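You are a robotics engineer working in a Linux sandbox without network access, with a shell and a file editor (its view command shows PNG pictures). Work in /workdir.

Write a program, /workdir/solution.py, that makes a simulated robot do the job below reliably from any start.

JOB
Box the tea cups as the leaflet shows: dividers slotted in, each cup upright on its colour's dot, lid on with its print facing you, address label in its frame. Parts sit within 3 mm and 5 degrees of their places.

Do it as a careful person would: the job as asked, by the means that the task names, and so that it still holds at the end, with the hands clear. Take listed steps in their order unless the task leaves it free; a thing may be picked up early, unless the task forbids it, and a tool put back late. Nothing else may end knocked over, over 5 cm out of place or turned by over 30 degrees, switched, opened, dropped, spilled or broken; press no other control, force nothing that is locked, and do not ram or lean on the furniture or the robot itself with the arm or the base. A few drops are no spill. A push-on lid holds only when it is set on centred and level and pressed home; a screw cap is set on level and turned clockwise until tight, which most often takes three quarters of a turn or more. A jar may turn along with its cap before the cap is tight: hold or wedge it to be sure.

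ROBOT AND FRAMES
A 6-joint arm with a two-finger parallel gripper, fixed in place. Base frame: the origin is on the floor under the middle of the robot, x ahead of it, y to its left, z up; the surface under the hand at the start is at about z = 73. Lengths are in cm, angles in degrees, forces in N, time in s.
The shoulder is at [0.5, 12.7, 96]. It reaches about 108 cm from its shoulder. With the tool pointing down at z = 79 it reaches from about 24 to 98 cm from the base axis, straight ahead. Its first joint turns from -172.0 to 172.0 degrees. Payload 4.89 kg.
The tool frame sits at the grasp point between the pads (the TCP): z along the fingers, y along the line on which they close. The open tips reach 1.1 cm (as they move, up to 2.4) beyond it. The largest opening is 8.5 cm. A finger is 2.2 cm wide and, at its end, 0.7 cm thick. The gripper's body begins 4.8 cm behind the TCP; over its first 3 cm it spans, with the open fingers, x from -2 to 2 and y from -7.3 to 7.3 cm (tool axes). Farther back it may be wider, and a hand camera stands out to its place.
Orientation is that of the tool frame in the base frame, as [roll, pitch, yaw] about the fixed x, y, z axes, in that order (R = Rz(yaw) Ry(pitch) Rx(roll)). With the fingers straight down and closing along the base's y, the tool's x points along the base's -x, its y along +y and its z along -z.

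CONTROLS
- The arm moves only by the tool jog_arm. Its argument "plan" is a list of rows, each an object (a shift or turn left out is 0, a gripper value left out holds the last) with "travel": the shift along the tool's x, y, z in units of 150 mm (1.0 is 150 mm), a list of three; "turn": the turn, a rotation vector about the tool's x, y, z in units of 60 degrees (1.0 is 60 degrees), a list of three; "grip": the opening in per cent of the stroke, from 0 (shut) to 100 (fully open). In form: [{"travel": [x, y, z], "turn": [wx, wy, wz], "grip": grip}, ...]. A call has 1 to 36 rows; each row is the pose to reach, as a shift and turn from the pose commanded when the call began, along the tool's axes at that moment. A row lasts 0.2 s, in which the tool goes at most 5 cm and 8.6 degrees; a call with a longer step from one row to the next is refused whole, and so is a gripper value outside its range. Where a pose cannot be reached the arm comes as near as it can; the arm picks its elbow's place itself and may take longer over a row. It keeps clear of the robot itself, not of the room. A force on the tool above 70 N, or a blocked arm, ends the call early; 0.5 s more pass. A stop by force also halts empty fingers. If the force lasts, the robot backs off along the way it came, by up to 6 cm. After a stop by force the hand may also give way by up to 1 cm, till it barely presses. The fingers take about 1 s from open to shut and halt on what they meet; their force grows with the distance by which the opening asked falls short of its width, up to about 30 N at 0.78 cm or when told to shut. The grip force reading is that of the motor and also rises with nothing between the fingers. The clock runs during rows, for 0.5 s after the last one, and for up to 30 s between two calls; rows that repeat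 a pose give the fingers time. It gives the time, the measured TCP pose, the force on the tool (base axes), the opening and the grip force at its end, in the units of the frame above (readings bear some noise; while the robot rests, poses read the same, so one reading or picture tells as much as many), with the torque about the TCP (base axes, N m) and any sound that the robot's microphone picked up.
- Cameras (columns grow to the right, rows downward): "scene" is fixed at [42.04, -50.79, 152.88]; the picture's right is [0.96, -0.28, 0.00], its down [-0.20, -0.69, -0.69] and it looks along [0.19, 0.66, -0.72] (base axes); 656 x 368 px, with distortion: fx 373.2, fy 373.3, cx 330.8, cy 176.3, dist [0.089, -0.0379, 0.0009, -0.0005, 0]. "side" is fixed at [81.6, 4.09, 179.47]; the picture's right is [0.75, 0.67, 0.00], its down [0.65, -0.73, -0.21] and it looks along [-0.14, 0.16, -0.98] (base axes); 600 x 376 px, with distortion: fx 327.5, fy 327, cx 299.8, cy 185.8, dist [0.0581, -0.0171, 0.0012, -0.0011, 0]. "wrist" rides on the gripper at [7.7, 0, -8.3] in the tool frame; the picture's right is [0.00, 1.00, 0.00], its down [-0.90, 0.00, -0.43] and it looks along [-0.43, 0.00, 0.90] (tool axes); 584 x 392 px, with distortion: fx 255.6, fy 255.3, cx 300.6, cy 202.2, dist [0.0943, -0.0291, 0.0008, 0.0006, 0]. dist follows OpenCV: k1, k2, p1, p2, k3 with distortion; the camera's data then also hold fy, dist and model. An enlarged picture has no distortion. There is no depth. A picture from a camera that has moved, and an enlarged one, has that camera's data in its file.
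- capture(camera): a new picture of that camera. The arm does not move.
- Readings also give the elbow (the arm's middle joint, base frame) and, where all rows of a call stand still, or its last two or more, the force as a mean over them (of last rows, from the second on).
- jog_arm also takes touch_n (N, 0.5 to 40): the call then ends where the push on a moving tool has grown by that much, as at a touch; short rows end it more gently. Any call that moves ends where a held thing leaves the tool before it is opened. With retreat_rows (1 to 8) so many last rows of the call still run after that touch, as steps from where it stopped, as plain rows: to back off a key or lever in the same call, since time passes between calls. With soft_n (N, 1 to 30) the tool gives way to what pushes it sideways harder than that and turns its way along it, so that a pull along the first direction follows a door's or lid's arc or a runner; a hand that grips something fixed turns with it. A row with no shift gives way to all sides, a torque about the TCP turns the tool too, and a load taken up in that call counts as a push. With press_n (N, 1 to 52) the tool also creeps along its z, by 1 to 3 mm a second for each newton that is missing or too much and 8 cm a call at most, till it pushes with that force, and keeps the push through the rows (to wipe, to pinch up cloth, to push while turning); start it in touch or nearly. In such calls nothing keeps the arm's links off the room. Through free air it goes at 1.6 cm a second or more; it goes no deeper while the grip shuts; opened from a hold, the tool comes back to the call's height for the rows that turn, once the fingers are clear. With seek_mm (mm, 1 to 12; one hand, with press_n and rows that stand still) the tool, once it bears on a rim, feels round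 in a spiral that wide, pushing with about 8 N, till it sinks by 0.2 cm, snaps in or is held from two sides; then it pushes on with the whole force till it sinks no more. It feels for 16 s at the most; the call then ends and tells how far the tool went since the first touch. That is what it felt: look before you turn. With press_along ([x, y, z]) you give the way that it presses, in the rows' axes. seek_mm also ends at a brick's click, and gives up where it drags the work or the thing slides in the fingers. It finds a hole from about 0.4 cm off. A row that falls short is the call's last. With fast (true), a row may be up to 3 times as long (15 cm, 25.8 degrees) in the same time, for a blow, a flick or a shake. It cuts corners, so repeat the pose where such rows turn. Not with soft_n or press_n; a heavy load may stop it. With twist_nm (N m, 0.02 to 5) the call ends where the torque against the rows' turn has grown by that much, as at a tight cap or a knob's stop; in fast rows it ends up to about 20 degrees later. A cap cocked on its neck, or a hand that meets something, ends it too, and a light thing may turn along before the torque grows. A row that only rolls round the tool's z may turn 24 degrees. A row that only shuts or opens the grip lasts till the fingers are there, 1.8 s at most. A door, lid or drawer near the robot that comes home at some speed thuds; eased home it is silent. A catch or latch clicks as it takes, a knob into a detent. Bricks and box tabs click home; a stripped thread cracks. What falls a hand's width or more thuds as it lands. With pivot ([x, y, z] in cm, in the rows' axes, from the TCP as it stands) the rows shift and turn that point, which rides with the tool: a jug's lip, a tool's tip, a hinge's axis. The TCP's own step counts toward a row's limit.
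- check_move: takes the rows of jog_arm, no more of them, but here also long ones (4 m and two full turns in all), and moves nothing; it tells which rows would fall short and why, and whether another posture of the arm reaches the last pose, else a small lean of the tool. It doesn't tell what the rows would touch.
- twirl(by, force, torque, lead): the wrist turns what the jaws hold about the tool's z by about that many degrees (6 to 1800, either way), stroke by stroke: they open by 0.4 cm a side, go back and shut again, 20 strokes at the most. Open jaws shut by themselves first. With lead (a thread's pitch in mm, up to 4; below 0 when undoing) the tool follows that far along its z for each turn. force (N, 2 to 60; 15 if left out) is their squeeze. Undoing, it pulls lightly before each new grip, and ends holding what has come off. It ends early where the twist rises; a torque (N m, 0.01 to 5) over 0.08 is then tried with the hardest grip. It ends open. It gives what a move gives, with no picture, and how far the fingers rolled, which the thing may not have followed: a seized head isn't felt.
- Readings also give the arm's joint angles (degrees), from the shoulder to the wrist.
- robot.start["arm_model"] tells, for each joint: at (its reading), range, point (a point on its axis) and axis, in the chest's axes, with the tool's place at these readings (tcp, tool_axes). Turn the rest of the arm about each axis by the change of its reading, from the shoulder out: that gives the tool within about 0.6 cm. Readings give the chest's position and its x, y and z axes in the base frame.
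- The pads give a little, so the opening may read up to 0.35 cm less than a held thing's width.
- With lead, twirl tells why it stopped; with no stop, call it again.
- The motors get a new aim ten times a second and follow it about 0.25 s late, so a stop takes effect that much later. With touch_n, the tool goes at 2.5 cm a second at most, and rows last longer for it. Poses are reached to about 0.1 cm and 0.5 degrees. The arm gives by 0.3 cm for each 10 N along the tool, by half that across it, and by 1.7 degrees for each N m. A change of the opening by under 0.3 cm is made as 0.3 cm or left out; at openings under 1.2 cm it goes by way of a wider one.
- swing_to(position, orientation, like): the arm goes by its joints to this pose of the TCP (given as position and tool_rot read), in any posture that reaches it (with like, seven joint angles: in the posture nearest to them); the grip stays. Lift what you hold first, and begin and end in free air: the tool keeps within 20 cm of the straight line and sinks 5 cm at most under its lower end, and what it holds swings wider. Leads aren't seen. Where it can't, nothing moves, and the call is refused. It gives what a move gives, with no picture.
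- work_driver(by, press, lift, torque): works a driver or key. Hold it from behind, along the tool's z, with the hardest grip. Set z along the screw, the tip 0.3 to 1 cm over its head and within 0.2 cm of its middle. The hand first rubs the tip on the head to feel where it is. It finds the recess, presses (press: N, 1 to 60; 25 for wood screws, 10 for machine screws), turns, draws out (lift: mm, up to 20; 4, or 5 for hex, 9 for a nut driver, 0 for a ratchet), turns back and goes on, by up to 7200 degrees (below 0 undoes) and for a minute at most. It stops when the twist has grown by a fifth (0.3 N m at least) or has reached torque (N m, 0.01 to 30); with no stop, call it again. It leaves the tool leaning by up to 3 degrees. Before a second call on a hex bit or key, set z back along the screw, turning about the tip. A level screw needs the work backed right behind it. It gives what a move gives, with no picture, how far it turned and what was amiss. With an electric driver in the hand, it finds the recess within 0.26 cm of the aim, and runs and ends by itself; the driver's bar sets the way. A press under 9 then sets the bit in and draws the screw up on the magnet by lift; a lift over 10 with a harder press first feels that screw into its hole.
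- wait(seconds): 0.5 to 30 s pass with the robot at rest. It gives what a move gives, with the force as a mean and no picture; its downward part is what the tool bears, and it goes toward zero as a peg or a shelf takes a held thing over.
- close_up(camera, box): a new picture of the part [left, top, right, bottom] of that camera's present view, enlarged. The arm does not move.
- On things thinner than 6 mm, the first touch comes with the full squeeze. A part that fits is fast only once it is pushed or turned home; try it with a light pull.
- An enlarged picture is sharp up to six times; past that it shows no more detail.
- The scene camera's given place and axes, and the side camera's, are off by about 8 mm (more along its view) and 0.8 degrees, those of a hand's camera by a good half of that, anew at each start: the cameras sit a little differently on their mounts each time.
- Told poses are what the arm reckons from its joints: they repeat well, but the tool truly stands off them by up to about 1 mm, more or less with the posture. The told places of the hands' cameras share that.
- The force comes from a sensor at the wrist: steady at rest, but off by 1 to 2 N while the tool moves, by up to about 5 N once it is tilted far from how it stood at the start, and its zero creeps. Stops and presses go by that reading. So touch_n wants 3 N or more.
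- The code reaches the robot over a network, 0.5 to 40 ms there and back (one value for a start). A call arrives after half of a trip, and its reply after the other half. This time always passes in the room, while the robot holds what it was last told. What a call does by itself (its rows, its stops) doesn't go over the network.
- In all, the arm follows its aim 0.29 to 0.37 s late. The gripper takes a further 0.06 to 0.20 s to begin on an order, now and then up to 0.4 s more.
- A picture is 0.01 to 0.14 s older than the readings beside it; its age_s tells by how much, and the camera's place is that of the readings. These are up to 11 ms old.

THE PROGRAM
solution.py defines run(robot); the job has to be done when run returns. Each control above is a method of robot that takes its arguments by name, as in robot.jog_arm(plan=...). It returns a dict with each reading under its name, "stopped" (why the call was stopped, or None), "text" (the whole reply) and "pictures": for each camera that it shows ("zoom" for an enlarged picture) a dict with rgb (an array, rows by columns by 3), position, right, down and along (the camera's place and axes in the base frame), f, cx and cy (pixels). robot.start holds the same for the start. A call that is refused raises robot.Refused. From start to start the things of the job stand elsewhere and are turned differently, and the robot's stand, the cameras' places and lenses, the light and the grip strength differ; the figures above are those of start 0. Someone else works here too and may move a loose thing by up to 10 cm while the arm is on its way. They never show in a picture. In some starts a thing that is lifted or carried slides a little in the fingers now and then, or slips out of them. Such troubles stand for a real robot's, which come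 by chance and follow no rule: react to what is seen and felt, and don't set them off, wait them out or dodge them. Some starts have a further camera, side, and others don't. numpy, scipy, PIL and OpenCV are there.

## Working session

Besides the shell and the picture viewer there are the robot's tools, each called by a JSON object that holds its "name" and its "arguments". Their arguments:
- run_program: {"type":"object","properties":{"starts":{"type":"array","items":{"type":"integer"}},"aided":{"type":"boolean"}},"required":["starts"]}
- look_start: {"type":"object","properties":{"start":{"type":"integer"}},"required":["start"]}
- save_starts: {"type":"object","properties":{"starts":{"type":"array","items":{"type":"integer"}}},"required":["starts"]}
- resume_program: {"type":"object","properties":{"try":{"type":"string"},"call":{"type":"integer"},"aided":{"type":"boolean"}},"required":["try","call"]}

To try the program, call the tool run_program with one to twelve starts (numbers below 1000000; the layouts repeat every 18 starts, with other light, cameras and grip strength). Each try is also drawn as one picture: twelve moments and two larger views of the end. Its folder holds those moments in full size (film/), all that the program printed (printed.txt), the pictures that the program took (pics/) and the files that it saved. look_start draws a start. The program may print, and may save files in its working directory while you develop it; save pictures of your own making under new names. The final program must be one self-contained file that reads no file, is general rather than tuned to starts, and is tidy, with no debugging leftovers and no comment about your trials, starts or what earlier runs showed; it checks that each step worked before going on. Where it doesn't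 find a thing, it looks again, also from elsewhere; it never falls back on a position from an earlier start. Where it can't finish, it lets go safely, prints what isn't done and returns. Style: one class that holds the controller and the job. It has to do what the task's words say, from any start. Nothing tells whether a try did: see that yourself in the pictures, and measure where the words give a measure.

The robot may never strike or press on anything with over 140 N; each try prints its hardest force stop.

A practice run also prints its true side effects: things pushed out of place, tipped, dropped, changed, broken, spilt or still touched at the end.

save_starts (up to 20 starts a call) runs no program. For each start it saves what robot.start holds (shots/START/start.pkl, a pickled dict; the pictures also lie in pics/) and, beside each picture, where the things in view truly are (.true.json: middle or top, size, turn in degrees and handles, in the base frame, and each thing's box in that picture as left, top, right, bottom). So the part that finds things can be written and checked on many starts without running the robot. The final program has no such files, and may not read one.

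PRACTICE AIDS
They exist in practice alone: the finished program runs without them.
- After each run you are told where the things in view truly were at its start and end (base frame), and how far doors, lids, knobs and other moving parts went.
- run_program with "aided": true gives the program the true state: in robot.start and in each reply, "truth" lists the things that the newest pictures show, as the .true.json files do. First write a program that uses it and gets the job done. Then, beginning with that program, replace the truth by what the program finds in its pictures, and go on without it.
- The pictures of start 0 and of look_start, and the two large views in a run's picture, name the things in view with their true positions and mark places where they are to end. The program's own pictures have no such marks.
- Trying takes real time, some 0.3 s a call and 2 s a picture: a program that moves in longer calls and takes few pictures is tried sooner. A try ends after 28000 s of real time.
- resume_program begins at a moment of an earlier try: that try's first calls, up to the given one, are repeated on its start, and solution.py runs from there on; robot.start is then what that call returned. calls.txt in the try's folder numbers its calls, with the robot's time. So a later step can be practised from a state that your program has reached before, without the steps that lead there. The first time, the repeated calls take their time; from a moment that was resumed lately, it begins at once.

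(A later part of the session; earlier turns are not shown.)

```bash
cd /workdir && cat src/00_head.py src/10_helpers.py
```

```text
"""Pack ten tea cups into their gift box: dividers, cups, lid, address label.

Lengths are in cm, angles in degrees, forces in N; places are in the base frame.
"""
from collections import Counter
from contextlib import suppress
from functools import partial
from itertools import product, starmap, takewhile
from types import SimpleNamespace

import cv2
import numpy as np
from scipy import ndimage
from scipy.optimize import least_squares
from scipy.signal import fftconvolve
from scipy.spatial.transform import Rotation

X, Y, Z = np.eye(3)

# The hand; a step is the way gone in one row of a move.
STROKE = 8.5
CAMERA_AT = np.array([7.7, 0.0, -8.3])
CAMERA_TILT = 25.4
ROLL_LIMIT = 168.0
FREE_STEP, CARRY_STEP = 3.4, 1.0
LOOSE_PLAY, TIGHT_PLAY = 1.8, 0.75
TRIES = 5

# The box; heights count from the table, and the far row of cells comes first.
TABLE_ABOUT = 73.0
FLOOR, WALL = 1.3, 5.3
PITCH = 4.9
DOT_RADIUS = 1.41
BOX_HALF = np.array([5.57, 12.9])
CELLS = np.array([[row * PITCH / 2, col * PITCH, 0.0] for row in (1, -1) for col in range(-2, 3)])
HUES = {"red": 358, "yellow": 45, "green": 140, "blue": 220}

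# The parts.
LONG, SHORT = 25.0, 10.3
NOTCHES = PITCH * np.array([-1.5, -0.5, 0.5, 1.5])
DIVIDER_HEIGHT, DIVIDER_THICKNESS = 4.0, 0.3
RACK_TOP, RACK_HEIGHT = 4.48, 2.2
CUP_HEIGHT, CUP_WAIST, CUP_RADIUS, CUP_BORE, CUP_FOOT = 6.2, 5.3, 2.1, 1.75, 1.66
LID_HALF, LID_HEIGHT, LID_SEAT = np.array([13.25, 5.93]), 6.9, 1.2
HANDLE_HALF, HANDLE_HEIGHT = np.array([3.1, 0.7]), 2.7
FRAME_AT, FRAME_HALF, FRAME_LINE = 8.42, np.array([4.1, 2.9]), 0.2
LABEL_HALF, LABEL_HEIGHT = np.array([3.7, 2.5]), 3.52
LABEL_THIRD, LABEL_PINCH, LABEL_PLAY, LABEL_CREEP = 2.47, 2.05, 1.0, 0.06
LEAFLET_WIDTH, LEAFLET_LEAN = 42.8, 60.0

# Slopes of the label's far, middle and near third as it is let down, and as the hand then stands up over it.
LETTING_DOWN = np.vstack([np.linspace((62, 62, 62), (0, 21, 62), 12), (0, 15, 62), (0, 10, 62)])
STANDING_UP = np.linspace((0, 10, 62), (0, 4, 102), 12)

# Shifts along the box's x and y, and twists, tried in turn where a part meets a rim.
NUDGES = np.array([(0, 0, 0), (0, 1, 0), (0, -1, 0), (1, 0, 0), (-1, 0, 0), (0, 0, 1), (0, 0, -1),
                   (1, 1, 0), (-1, -1, 0), (-1, 1, 0), (1, -1, 0),
                   (0, 2, 0), (0, -2, 0), (2, 0, 0), (-2, 0, 0)]) * (0.12, 0.11, 0.5)


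# -------------------------------------------------------------------- geometry

def turn(axis, degrees):
    """Rotation matrix about a unit axis."""
    return Rotation.from_rotvec(np.asarray(axis, float) * degrees, degrees=True).as_matrix()


def turn_vector(matrix):
    return Rotation.from_matrix(matrix).as_rotvec(degrees=True)


def heading(vector):
    return np.degrees(np.arctan2(vector[1], vector[0]))


def wrap(angle, period=360.0):
    return (angle + period / 2) % period - period / 2


def angle_between(first, second):
    return np.degrees(np.arctan2(np.linalg.norm(np.cross(first, second)), first @ second))


def rotation_onto(first, second):
    """The least rotation that turns the first direction into the second."""
    axis = np.cross(first, second)
    return turn(axis / max(np.linalg.norm(axis), 1e-12), angle_between(first, second))


def flat(vector):
    """Length in the horizontal plane."""
    return np.linalg.norm(np.asarray(vector)[..., :2], axis=-1)


def within(miss, distance, degrees):
    """Whether a miss, a shift with a turn, is known and no greater than this."""
    return bool(miss) and flat(miss[0]) < distance and abs(miss[1]) < degrees


def at_height(point, z):
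    return np.array([point[0], point[1], z], float)


def outside(along, across, half):
    """The distance beyond a rectangle's outline; below 0 within it."""
    return np.maximum(np.abs(along) - half[0], np.abs(across) - half[1])


def circle(count):
    angles = np.arange(count) * 2 * np.pi / count
    return np.stack([np.cos(angles), np.sin(angles), np.zeros(count)], 1)


def rectangle(half, step=0.25, inset=0.35):
    """Points on the outline of a level rectangle, with their anticlockwise tangents."""
    points, tangents = [], []
    for quarter in range(4):
        out, ahead = turn(Z, 90 * quarter)[:, :2].T
        span = half[1 - quarter % 2] - inset
        for t in np.linspace(-span, span, int(2 * span / step)):
            points.append(out * half[quarter % 2] + ahead * t)
            tangents.append(ahead)
    return np.array(points), np.array(tangents)


def placed(outline, place, axes):
    return place + outline[0] @ axes.T, outline[1] @ axes.T


def level_grid(centre, half, step):
    """Points of a level plane round the centre; rows run along x and columns along y."""
    xs, ys = (np.arange(-int(h / step), int(h / step) + 1) * step for h in np.broadcast_to(half, 2))
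    return np.asarray(centre, float) + xs[:, None, None] * X + ys[None, :, None] * Y


# -------------------------------------------------------------------- the hand

def facing(yaw=0.0, pitch=0.0, lean=0.0):
    """Tool axes, fingers down. At yaw 0 the camera is on the robot's side; pitch below 0 points away from it.

    The lean is the slope of the line on which the jaws close.
    """
    return Rotation.from_euler("ZXY", [yaw, lean, pitch], degrees=True).as_matrix() * [-1.0, 1.0, -1.0]


def pinching(yaw, elevation):
    """Tool axes that point along the yaw and down by the elevation, with one finger over the other."""
    return turn(Z, yaw) @ turn(Y, elevation - 90) @ facing(90)


def tip_reach(opening):
    """How far the fingertips stand beyond the TCP at this opening."""
    return np.sqrt(5.71 ** 2 - (opening / 2 - 0.6) ** 2) - 3.28


def hand_points(opening):
    """Points on the hand's surface, in the tool frame."""
    half, tip = opening / 2, tip_reach(opening)
    profile = np.array([(3.75, 0, -10), (2.0, 0, -7.8), (2.0, 0, -4.8), (2.0, half + 0.4, -1.8), (1.1, half, -1.6),
                        (1.1, half, tip), (1.1, half + 0.7, tip), (1.1, half + 1.3, tip - 0.8), (1.4, half + 1.3, -1.2),
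                        (1.4, half + 3.2, -2.2), (2.0, max(half + 3.7, 6.2), -5.5), (2.0, 7.3, -7.8),
                        (3.75, 3.75, -10)])
    camera = np.array([(3.75, 1.5, -9.3), (6.3, 1.5, -9.3), (8.8, 1.5, -8.2), (9.8, 1.5, -10.6), (7.3, 1.5, -11.7)])
    cable = np.array([(-2.0, 1.5, -8.2), (-5.7, 1.5, -8.2), (-5.7, 1.5, -12.0)])

    def dense(corners):
        return np.concatenate([np.linspace(a, b, 4)[:-1] for a, b in zip(corners, corners[1:])] + [corners[-1:]])

    return np.concatenate([dense(profile) * (x, y, 1) for x in (-1, 0, 1) for y in (-1, 1)]
                          + [dense(part) * (1, y, 1) for part in (camera, cable) for y in (-1, 0, 1)])


# -------------------------------------------------------------------- pictures

def make_view(picture, mount=np.zeros(6), opening=STROKE):
    """A picture with its camera model; mount corrects the told place and axes of the camera."""
    left, _, right = np.linalg.svd(np.array([picture[k] for k in ("right", "down", "along")], float).T)
    view = SimpleNamespace(
        rgb=np.asarray(picture["rgb"], np.float32), opening=opening,
        told_place=np.array(picture["position"], float), told_axes=left @ right,
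        focal=np.array([picture["f"], picture.get("fy", picture["f"])], float),
        middle=np.array([picture["cx"], picture["cy"]], float),
        dist=np.array(picture.get("dist", np.zeros(5)), float))
    remount(view, mount)
    return view


def remount(view, mount):
    view.place = view.told_place + view.told_axes @ mount[:3]
    view.axes = view.told_axes @ Rotation.from_rotvec(mount[3:], degrees=True).as_matrix()


def project(view, points):
    """Pixels of the points; those behind or far beside the camera land outside the picture."""
    local = (np.asarray(points, float) - view.place) @ view.axes
    depth = np.maximum(local[..., 2], 1e-3)
    x, y = local[..., 0] / depth, local[..., 1] / depth
    k1, k2, p1, p2, k3 = view.dist
    r = np.minimum(x * x + y * y, 2.5)
    gain = 1 + r * (k1 + r * (k2 + r * k3))
    bent = np.stack([x * gain + np.clip(2 * p1 * x * y + p2 * (r + 2 * x * x), -0.1, 0.1),
                     y * gain + np.clip(2 * p2 * x * y + p1 * (r + 2 * y * y), -0.1, 0.1)], -1)
    return np.clip(bent * view.focal + view.middle, -1e4, 1e4)


def in_picture(view, points):
    pixels = project(view, points)
    return np.all((pixels >= 2) & (pixels <= np.array(view.rgb.shape[1::-1]) - 3), axis=-1)


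def shows(view, points):
    """Whether the points lie in the picture and clear of the fingers: above, between or beside them."""
    local = (np.asarray(points, float) - view.place) @ view.axes
    depth = np.maximum(local[..., 2], 1e-3)
    aside, down = np.abs(local[..., 0]) / depth, local[..., 1] / depth
    above, between = down < 0.08 + 0.006 * view.opening, aside < view.opening / 24
    beside = (aside > 0.16 + view.opening / 10) & (down < 0.27)
    return in_picture(view, points) & (above | between | beside)


def sample(view, points):
    """Colours at a two-dimensional array of points."""
    pixels = project(view, points).astype(np.float32)
    colours = cv2.remap(view.rgb, pixels[..., 0], pixels[..., 1], cv2.INTER_CUBIC, borderMode=cv2.BORDER_REPLICATE)
    return np.clip(colours, 0, 255)


# -------------------------------------------------------------------- colours

def light(rgb):
    return np.log(rgb + 12)


def saturation(rgb):
    return (rgb.max(-1) - rgb.min(-1)) / (rgb.max(-1) + 12)


def hue(rgb):
    return np.degrees(np.arctan2(np.sqrt(3) * (rgb[..., 1] - rgb[..., 2]),
                                 2 * rgb[..., 0] - rgb[..., 1] - rgb[..., 2])) % 360


def colour_name(rgb):
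    """The name of the prevailing colour among the samples."""
    rgb = np.median(rgb.reshape(-1, 3), axis=0)
    if (rgb.max() - rgb.min()) / (rgb.max() + 3) < 0.36:
        return "white"
    return min(HUES, key=lambda name: abs(wrap(hue(rgb) - HUES[name])))


def tinted(rgb, middle, spread, least):
    """From 0 to 1, how surely a colour has about that hue and at least that saturation."""
    return (np.clip((saturation(rgb) - least) / 0.1, 0, 1)
            * np.clip((spread - np.abs(wrap(hue(rgb) - middle))) / 8, 0, 1))


def card_brown(rgb):
    return tinted(rgb, 32, 24, 0.15)


def maroon(rgb):
    return tinted(rgb, 350, 24, 0.2)


# -------------------------------------------------------------------- fitting outlines

def slope(values, step, order=1, blur=0.7):
    """A derivative along each row of samples, per pixel; the samples lie step pixels apart."""
    return ndimage.gaussian_filter1d(values, blur / step, 1, order=order, mode="nearest") / step ** order


def peak_offsets(score, offsets):
    """For each row of scores, the offset of its peak (between the samples) and the peak's height."""
    rows = np.arange(len(score))
    best = np.clip(np.argmax(score, 1), 1, score.shape[1] - 2)
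    before, peak, after = score[rows, best - 1], score[rows, best], score[rows, best + 1]
    shift = np.clip(0.5 * (after - before) / np.maximum(2 * peak - before - after, 1e-9), -1, 1)
    return offsets[best] + shift * (offsets[1] - offsets[0]), peak


def any_edge(rgb, step, _scale=None):
    return np.linalg.norm(slope(light(rgb), step), axis=-1)


def rising_edge(rgb, step, _scale):
    return slope(np.sqrt(rgb.max(-1)), step) / 4


def paper_edge(rgb, step, _scale):
    white = rgb.min(-1)
    return -2 * slope(white, step) / (white.max(1, keepdims=True) + 12)


def gold_line(rgb, step, scale):
    """How clearly the frame's line runs through each sample, at scale pixels to the centimetre."""
    blur = max(0.8, 0.4 * FRAME_LINE * scale)
    return -slope(np.sqrt(np.maximum(rgb[..., 1] - 0.6 * rgb[..., 2], 0) + 4) / 3, step, 2, blur) * blur ** 2


def fit_outline(views, model, state, reaches, response=any_edge, weights=None):
    """Fit a model's edges to the pictures. The model gives points and tangents for a state and a view.

    Returns the state and the share of the model's visible points that found an edge where the fit puts it.
    """
    start = state = np.array(state, float)
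    weights = np.full(len(state), 0.05) if weights is None else np.asarray(weights)
    for reach in reaches:
        marks, count = [], 0
        for view in views:
            points, tangents = model(state, view)
            index = np.flatnonzero(shows(view, points))
            if len(index) < 3:
                continue
            pixels = project(view, points[index])
            normals = (project(view, points[index] + 0.01 * tangents[index]) - pixels)[:, ::-1] * [-1, 1]
            normals /= np.linalg.norm(normals, axis=1, keepdims=True) + 1e-12
            scale = view.focal[0] / np.median((points[index] - view.place) @ view.axes[:, 2])
            span = max(reach * scale, 1.2)
            offsets = np.linspace(-1, 1, 81) * (span + 3 + 0.15 * scale)
            rays = (pixels[:, None] + normals[:, None] * offsets[None, :, None]).astype(np.float32)
            rgb = cv2.remap(view.rgb, rays[..., 0], rays[..., 1], cv2.INTER_CUBIC, borderMode=cv2.BORDER_REPLICATE)
            inside = np.abs(offsets) <= span
            shift, strength = peak_offsets(
                response(np.clip(rgb, 0, 255), offsets[1] - offsets[0], scale)[:, inside], offsets[inside])
            found = (strength > 0.04) & (np.abs(shift) < 0.95 * span)
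            marks.append((view, index[found], (pixels + normals * shift[:, None])[found], normals[found], scale))
            count += len(index)
        if count == 0 or sum(len(mark[1]) for mark in marks) < 2 * len(state):
            return state, 0.0

        def misfit(state):
            return np.concatenate([np.sum((project(view, model(state, view)[0][index]) - pixels) * normals, 1) / scale
                                   for view, index, pixels, normals, scale in marks] + [weights * (state - start)])

        fit = least_squares(misfit, state, loss="cauchy", f_scale=reach / 5)
        state = fit.x
    limits = np.concatenate([np.full(len(mark[1]), max(0.05, 0.6 / mark[4])) for mark in marks])
    return state, np.sum(np.abs(fit.fun[:len(limits)]) < limits) / count


def fit_level(views, outline, thing, reaches, response):
    """The place and yaw near the thing's at which a level outline fits the pictures; its size may give a little."""
    height = thing.place[2]
    state, share = fit_outline(views, lambda p, _: placed(outline, at_height(p, height), turn(Z, p[2]) * p[3]),
                               [*thing.place[:2], thing.yaw, 1], reaches, response, [0.05, 0.05, 0.005, 5])
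    return SimpleNamespace(place=at_height(state, height), yaw=state[2], share=share * (abs(state[3] - 1) < 0.04))


# -------------------------------------------------------------------- matching templates

def edge_field(rgb):
    """The direction of the edges in a picture as doubled angles, of length near 1 where an edge is clear."""
    logs = ndimage.gaussian_filter(light(rgb), (0.8, 0.8, 0))
    slopes = np.gradient(logs, axis=0) + 1j * np.gradient(logs, axis=1)
< truncated lines 355-441 >
..._RADIUS) < 0.15 else None


def find_leaflet(views, centre, half):
    """The middle of the leaflet's lower edge, which lies at the centre's height, and the way it leans back."""
    grid = level_grid(centre, half, 0.25)

    def brighter(rgb):
        return np.clip(ndimage.gaussian_filter(light(rgb.min(-1)), 1, order=(1, 0)) / 0.06, -1, 1)

    def foot(along, across):
        strip, past = np.exp(-(along / 0.3) ** 2), np.abs(across) - LEAFLET_WIDTH / 2
        return mean_over(strip * (past < 0)) - 0.3 * mean_over(strip * (past > 0.3) * (past < 3))

    score, yaw = match(grid, LEAFLET_WIDTH / 2 + 3, np.arange(-20, 20.1, 1), (blend(views, grid, brighter), foot))
    index = np.unravel_index(np.argmax(score), score.shape)
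    up, side, _ = (turn(Z, yaw[index]) @ turn(Y, -LEAFLET_LEAN)).T
    ys = np.arange(-50, 50, 0.2)
    sheet = grid[index] + np.arange(1, 12)[:, None, None] * up + ys[:, None] * side
    rises = [slope(light(sample(view, sheet).min(-1)), 1, blur=2) * shows(view, sheet) for view in views]
    rise = np.clip(np.array(rises) / 0.06, -1, 1).mean((0, 1))
    width = round(LEAFLET_WIDTH / 0.2)
    middle = ys[np.argmax(rise[:-width] - rise[width:])] + LEAFLET_WIDTH / 2
    return SimpleNamespace(place=grid[index] + side * middle, yaw=yaw[index], score=score[index])


# -------------------------------------------------------------------- finding dividers

def thin_lines(rgb):
    """From 0 to 1, how clearly a thin bright line of the dividers' colour runs through each sample."""
    logs = light(rgb[..., :2]).mean(-1)
    xx, xy, yy = (ndimage.gaussian_filter(logs, 1.3, order=order) for order in ((2, 0), (1, 1), (0, 2)))
    brown = np.maximum(card_brown(rgb), card_brown(ndimage.gaussian_filter(rgb, (2, 2, 0))))
    on_lid = ndimage.maximum_filter(ndimage.grey_opening(maroon(rgb), 3), 9)
    return np.clip((np.hypot(xx - yy, 2 * xy) - xx - yy) / 0.08, 0, 1) * brown * (1 - on_lid)


def find_dividers(views, centre, half, length):
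    """Standing dividers of this length whose top edges lie at the centre's height, the clearest first."""
    grid = level_grid(centre, half, 0.12)

    def weights(along, across):
        strip, past = np.exp(-(across / 0.16) ** 2), np.abs(along) - length / 2
        return mean_over(strip * (past < 0)) - 0.5 * mean_over(strip * (past > 0.2) * (past < 1.5))

    score, yaw = match(grid, length / 2 + 1.5, range(0, 180, 2), (blend(views, grid, thin_lines), weights))
    return [SimpleNamespace(place=grid[index], yaw=yaw[index], length=length, score=score[index])
            for index in peaks(score, 0.3, int(6 / 0.12))]


def measure_divider(view, divider):
    """The divider's place and yaw from a picture taken nearly in its plane, or None where it is not there."""
    along, across, _ = turn(Z, divider.yaw).T
    half = divider.length / 2
    ts, ss = np.arange(-half + 0.2, half - 0.1, 0.1), np.arange(-50, 51) * 0.025
    pixel = np.linalg.norm(divider.place - view.place) / view.focal[0]
    rgb = sample(view, divider.place + ts[:, None, None] * along + ss[None, :, None] * across)
    edges = np.minimum(any_edge(rgb, 0.025 / pixel), 0.3)
    tops = np.sqrt(np.roll(edges, 6, 1) * np.roll(edges, -6, 1)) * card_brown(rgb) * light(rgb[..., 0])
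    ends = np.arange(-36, 37) / 2
    first, last = (grid[..., None] for grid in np.meshgrid(ends, ends, indexing="ij"))
    columns = 50 + first + (last - first) * (ts + half) / (2 * half)
    score = ndimage.map_coordinates(tops, [np.arange(len(ts)) + 0 * columns, columns], order=1).mean(-1)
    first, last = ends[list(np.unravel_index(np.argmax(score), score.shape))] * 0.025
    yaw = divider.yaw + np.degrees((last - first) / (2 * half))
    place, along = divider.place + across * (first + last) / 2, turn(Z, yaw) @ X

    # Its place along that line comes from the long one's notches, or from the short one's end away from the camera.
    offsets = np.arange(-60, 61) * 0.025
    if divider.length == LONG:
        rgb = sample(view, place + along * np.add.outer(NOTCHES, offsets)[..., None])
        marks = slope(light(rgb[..., 0]), 0.025, 2, 0.15) / 200
    else:
        lanes = across * np.array([-0.06, 0, 0.06])[:, None, None]
        rgb = sample(view, place + along * (half + offsets)[:, None] + lanes)
        tint = rgb[..., 0] - rgb[..., 2]
        marks = -slope(tint, 0.025 / pixel, blur=1.0) / max(tint.max(), 5) / 3
    (shift,), (strength,) = peak_offsets(marks.sum(0)[None, 10:-10], offsets[10:-10])
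    if score.max() < 0.4 or strength < 0.04:
        return None
    return SimpleNamespace(place=place + along * shift, yaw=yaw, length=divider.length)


# -------------------------------------------------------------------- finding cups

def upright(cup):
    return cup.axis[2] > 0.95


def cup_middle(cup):
    return cup.place - cup.axis * CUP_HEIGHT / 2


def bore_outline(centre):
    rays = circle(48)
    return centre + rays * CUP_BORE, np.cross(Z, rays)


def cup_outline(rim, axis, view):
    """Points and tangents on the silhouette of a cup."""
    side = np.cross(axis, view.place - rim)
    side /= np.linalg.norm(side)
    arc = np.linspace(0.3, np.pi - 0.3, 14)
    profiles = [(np.linspace(0.2, CUP_WAIST - 0.1, 12), np.full(12, CUP_RADIUS)),
                np.linspace((CUP_WAIST, CUP_RADIUS), (CUP_HEIGHT, CUP_FOOT), 6)[1:-1].T]
    curves = [rim - np.outer(depths, axis) + np.outer(widths, side) * sign
              for depths, widths in profiles for sign in (1, -1)]
    for end, radius, out in ((rim, CUP_RADIUS, axis), (rim - axis * CUP_HEIGHT, CUP_FOOT, -axis)):
        bulge = np.cross(axis, side) * np.sign((view.place - end) @ out)
        curves.append(end + radius * (np.outer(np.cos(arc), side) + np.outer(np.sin(arc), bulge)))
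    return np.concatenate(curves), np.concatenate([np.gradient(curve, axis=0) for curve in curves])


def find_cups(views, centre, half):
    """Upright cups whose rims lie at the centre's height, the clearest first."""
    grid = level_grid(centre, half, 0.1)
    offsets = radii(CUP_RADIUS + 0.3, 0.1)
    ring = sum(np.exp(-((np.abs(offsets) - radius) / 0.1) ** 2) for radius in (CUP_BORE, CUP_RADIUS))
    kernel = mean_over(ring) * np.exp(-2j * np.angle(offsets))
    score = blend(views, grid, lambda rgb: fftconvolve(edge_field(rgb), kernel, "same").real, 1.8)
    cups = []
    for index in peaks(score, 0.57, 35):
        watching = [view for view in views if shows(view, bore_outline(grid[index])[0]).mean() > 0.8]
        place, share = fit_outline(watching, lambda p, _: bore_outline(at_height(p, centre[2])), grid[index][:2],
                                   (0.25, 0.12), rising_edge)
        place = at_height(place, centre[2])
        if share > 0.3:
            inside = place + circle(24)[None] * np.array([1.3, 1.6, 1.9])[:, None, None]
            colour = colour_name(np.array([sample(view, inside) for view in watching]))
            cups.append(SimpleNamespace(place=place, axis=Z, colour=colour, share=share))
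    return cups


def find_fallen_cups(views, centre, half):
    """Places at the centre's height, with yaws and scores, where something like a cup lies on its side."""
    grid = level_grid(centre, half, 0.15)

    def outline(along, across):
        sides = np.exp(-((np.abs(across) - CUP_RADIUS) / 0.25) ** 2) * (np.abs(along) < 2.5)
        ends = np.exp(-((np.abs(along) - CUP_HEIGHT / 2) / 0.5) ** 2) * (np.abs(across) < 1.3)
        return 0.7 * mean_over(ends) - mean_over(sides)

    score, yaw = match(grid, 5, range(0, 180, 6), (blend(views, grid, edge_field, 0.6), outline))
    return [SimpleNamespace(place=grid[index], yaw=yaw[index], score=score[index]) for index in peaks(score, 0.7, 20)]


def fit_fallen_cup(views, middle, yaw):
    """The cup that lies about there, with its mouth whichever way along the yaw fits better; None if none does."""
    def pose(state):
        axis = turn(Z, state[3]) @ turn(Y, state[4]) @ X
        return state[:3] + axis * CUP_HEIGHT / 2, axis

    views = sorted((view for view in views if shows(view, middle + circle(8) * 3).all()),
                   key=lambda view: np.linalg.norm(view.place - middle))[:5]
    state, share = max((fit_outline(views, lambda state, view: cup_outline(*pose(state), view), [*middle, way, 0],
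                                    (0.8, 0.4, 0.2), any_edge, [0.05, 0.05, 0.3, 0.003, 0.02])
                        for way in (yaw, yaw + 180)), key=lambda fit: fit[1])
    if share < 0.5:
        return None
    rim, axis = pose(state)
    top = state[:3] + np.linspace(-2, 2, 9)[:, None, None] * axis + circle(6) * 0.8 + Z * 1.6
    return SimpleNamespace(place=rim, axis=axis, colour=colour_name(np.array([sample(view, top) for view in views])))


# -------------------------------------------------------------------- gripping cups

def cup_grips(cup, play):
    """Ways to grip a cup, each with a cost: across it near the mouth; a lying one also lower, or from end to end.

    The TCP's place and the pinch, midway between the pads, count from the rim; the squaring turns the cup to the pads.
    """
    def grip(axes, pinch, width, play, bite, cost, squaring=np.eye(3)):
        cost += 4 * abs(axes[2, 1]) + abs(abs(heading(-axes[:, 0])) - 45) / 400
        return SimpleNamespace(axes=axes, pinch=pinch, tcp=pinch - axes[:, 2] * (tip_reach(width) - bite), width=width,
                               opening=width + play, cost=cost, squaring=squaring)

    skews = (0, 12, -12, 24, -24, 32, -32)
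    if upright(cup):
        yaws, leans, shifts = np.arange(-175, 180, 5), skews, (0,)
    else:
        lengthwise = heading(cup.axis) + np.array([0, 180])
        yaws, leans, shifts = np.add.outer(lengthwise, skews).ravel(), range(-32, 33, 4), (0, 1.2, 2.4)
        for yaw, pitch, aside, bite in product(lengthwise + 90, range(-60, 61, 10), (-0.7, 0, 0.7), (1.1, 0.4)):
            axes = facing(yaw, pitch)
            pinch = axes[:, 0] * aside - cup.axis * CUP_HEIGHT / 2
            yield grip(axes, pinch, CUP_HEIGHT, 1.0, bite, 5 - bite + abs(aside) + abs(pitch) / 45)
    for yaw, pitch, lean in product(yaws, range(-65, 66, 5), leans):
        axes = facing(yaw, pitch, lean)
        slant, skew = angle_between(-axes[:, 2], cup.axis), axes[:, 1] @ cup.axis
        depth = 0.9 + 1.1 * np.sin(np.radians(slant))
        squaring = rotation_onto(cup.axis, cup.axis - axes[:, 1] * skew)
        for shift, (gap, bite, cost) in product(shifts, ((play, 1.0, 0), (TIGHT_PLAY, 0.5, 2.5))):
            cost += (slant > 2) + slant / 45 + 5 * abs(skew) * (1 - cup.axis[2]) + shift
            gap = max(gap, TIGHT_PLAY + 3.5 * abs(skew))
            yield grip(axes, -cup.axis * (depth + shift), 2 * CUP_RADIUS, gap, bite, cost, squaring)


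# -------------------------------------------------------------------- finding the lid and the label

def find_lid(views, centre, half):
    """The lid whose top lies at the centre's height; its yaw points from the handle to the frame."""
    grid = level_grid(centre, half, 0.25)

    def top(along, across):
        beyond = outside(along, across, LID_HALF)
        return mean_over(beyond < 0) - 0.5 * mean_over((beyond > 0.2) * (beyond < 1.5))

    def frame(along, across):
        beyond = np.abs(outside(along - FRAME_AT, across, FRAME_HALF))
        return mean_over(beyond < 0.25) - mean_over((beyond > 0.5) * (beyond < 1.0))

    def card(rgb):
        return ndimage.grey_closing(maroon(rgb), 5)

    def gilding(rgb):
        logs = light(rgb[..., 1])
        return np.clip((logs - ndimage.grey_opening(logs, 5)) / 0.4, 0, 1) * ndimage.maximum_filter(maroon(rgb), 5)

    score, yaw = match(grid, 17, range(0, 360, 3),
                       (blend(views, grid, card), top), (blend(views, grid, gilding), frame))
    index = np.unravel_index(np.argmax(score), score.shape)
    return SimpleNamespace(place=grid[index], yaw=yaw[index], score=score[index])


def fit_lid(views, lid, reaches):
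    """The lid's pose, fitted to the line of its frame from a guess; None where the pictures don't bear it out."""
    points, tangents = rectangle(FRAME_HALF)
    outline = points + X * FRAME_AT, tangents

    def pose(state):
        return lid.place + lid.axes @ state[:3], lid.axes @ turn(state[3:], 1)

    state, share = fit_outline(views, lambda state, _: placed(outline, *pose(state)), np.zeros(6), reaches, gold_line,
                               [0.05, 0.05, 0.05, 0.02, 0.01, 0.01])
    place, axes = pose(state)
    return SimpleNamespace(place=place, axes=axes, yaw=heading(axes[:, 0])) if share > 0.6 else None


def find_labels(views, centre, half):
    """Places where a label may lie at the centre's height, the clearest first; the yaw is the way its text reads."""
    grid = level_grid(centre, half, 0.15)

    def paper(rgb):
        logs = light(rgb.min(-1))
        sheet = ndimage.grey_closing(logs, 7)
        return np.clip((logs - ndimage.minimum_filter(sheet, 9)) / 0.12, 0, 1) * (saturation(rgb) < 0.2)

    def ink(rgb):
        logs = light(rgb.max(-1))
        return np.clip((ndimage.grey_closing(logs, 7) - logs) / 0.2, 0, 1)

    def margin(along, across):
        beyond = outside(along, across, LABEL_HALF)
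        return mean_over((beyond < -0.08) * (beyond > -0.4)) - mean_over((beyond > 0.1) * (beyond < 0.45))

    def barcode(along, across):
        bars = outside(along, across + 1.4, (2.5, 0.45)) < 0
        return mean_over(bars) - mean_over(np.abs(outside(along, across, LABEL_HALF)) < 0.3)

    score, yaw = match(grid, 5.2, range(0, 360, 4),
                       (blend(views, grid, paper), margin), (blend(views, grid, ink), barcode))
    return [SimpleNamespace(place=grid[index], yaw=yaw[index], score=score[index]) for index in peaks(score, 0.3, 60)]


def fit_label(view, near, thirds, reach=0.45):
    """The level label within reach of a guess, fitted by the outline of these thirds; None where it is not seen."""
    points, tangents = rectangle(LABEL_HALF, 0.15, 0.25)
    part = np.isin(np.round(points[:, 0] / LABEL_THIRD), thirds)
    label = fit_level([view], (points[part], tangents[part]), near, np.geomspace(reach, 0.12, 4), paper_edge)
    margin = label.place + (points[part] * 0.9) @ turn(Z, label.yaw).T
    return label if label.share > 0.7 and colour_name(sample(view, margin[None])) == "white" else None


def label_path(goal, slopes):
    """Tool poses that give the label's thirds these slopes while its far edge rests where it is to end.

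    The goal has the label's place and yaw, and the depth to which its near third is pinched.
    """
    along = turn(Z, goal.yaw) @ X
    lengths = LABEL_THIRD + np.array([0, 0, tip_reach(0) - goal.pinch])
    runs, rises = np.cos(np.radians(slopes)) @ lengths, np.sin(np.radians(slopes)) @ lengths
    return [(goal.place + along * (LABEL_HALF[0] - back) + Z * rise, pinching(goal.yaw, row[2]))
            for back, rise, row in zip(runs, rises, slopes)]


# -------------------------------------------------------------------- the controller and the job
```

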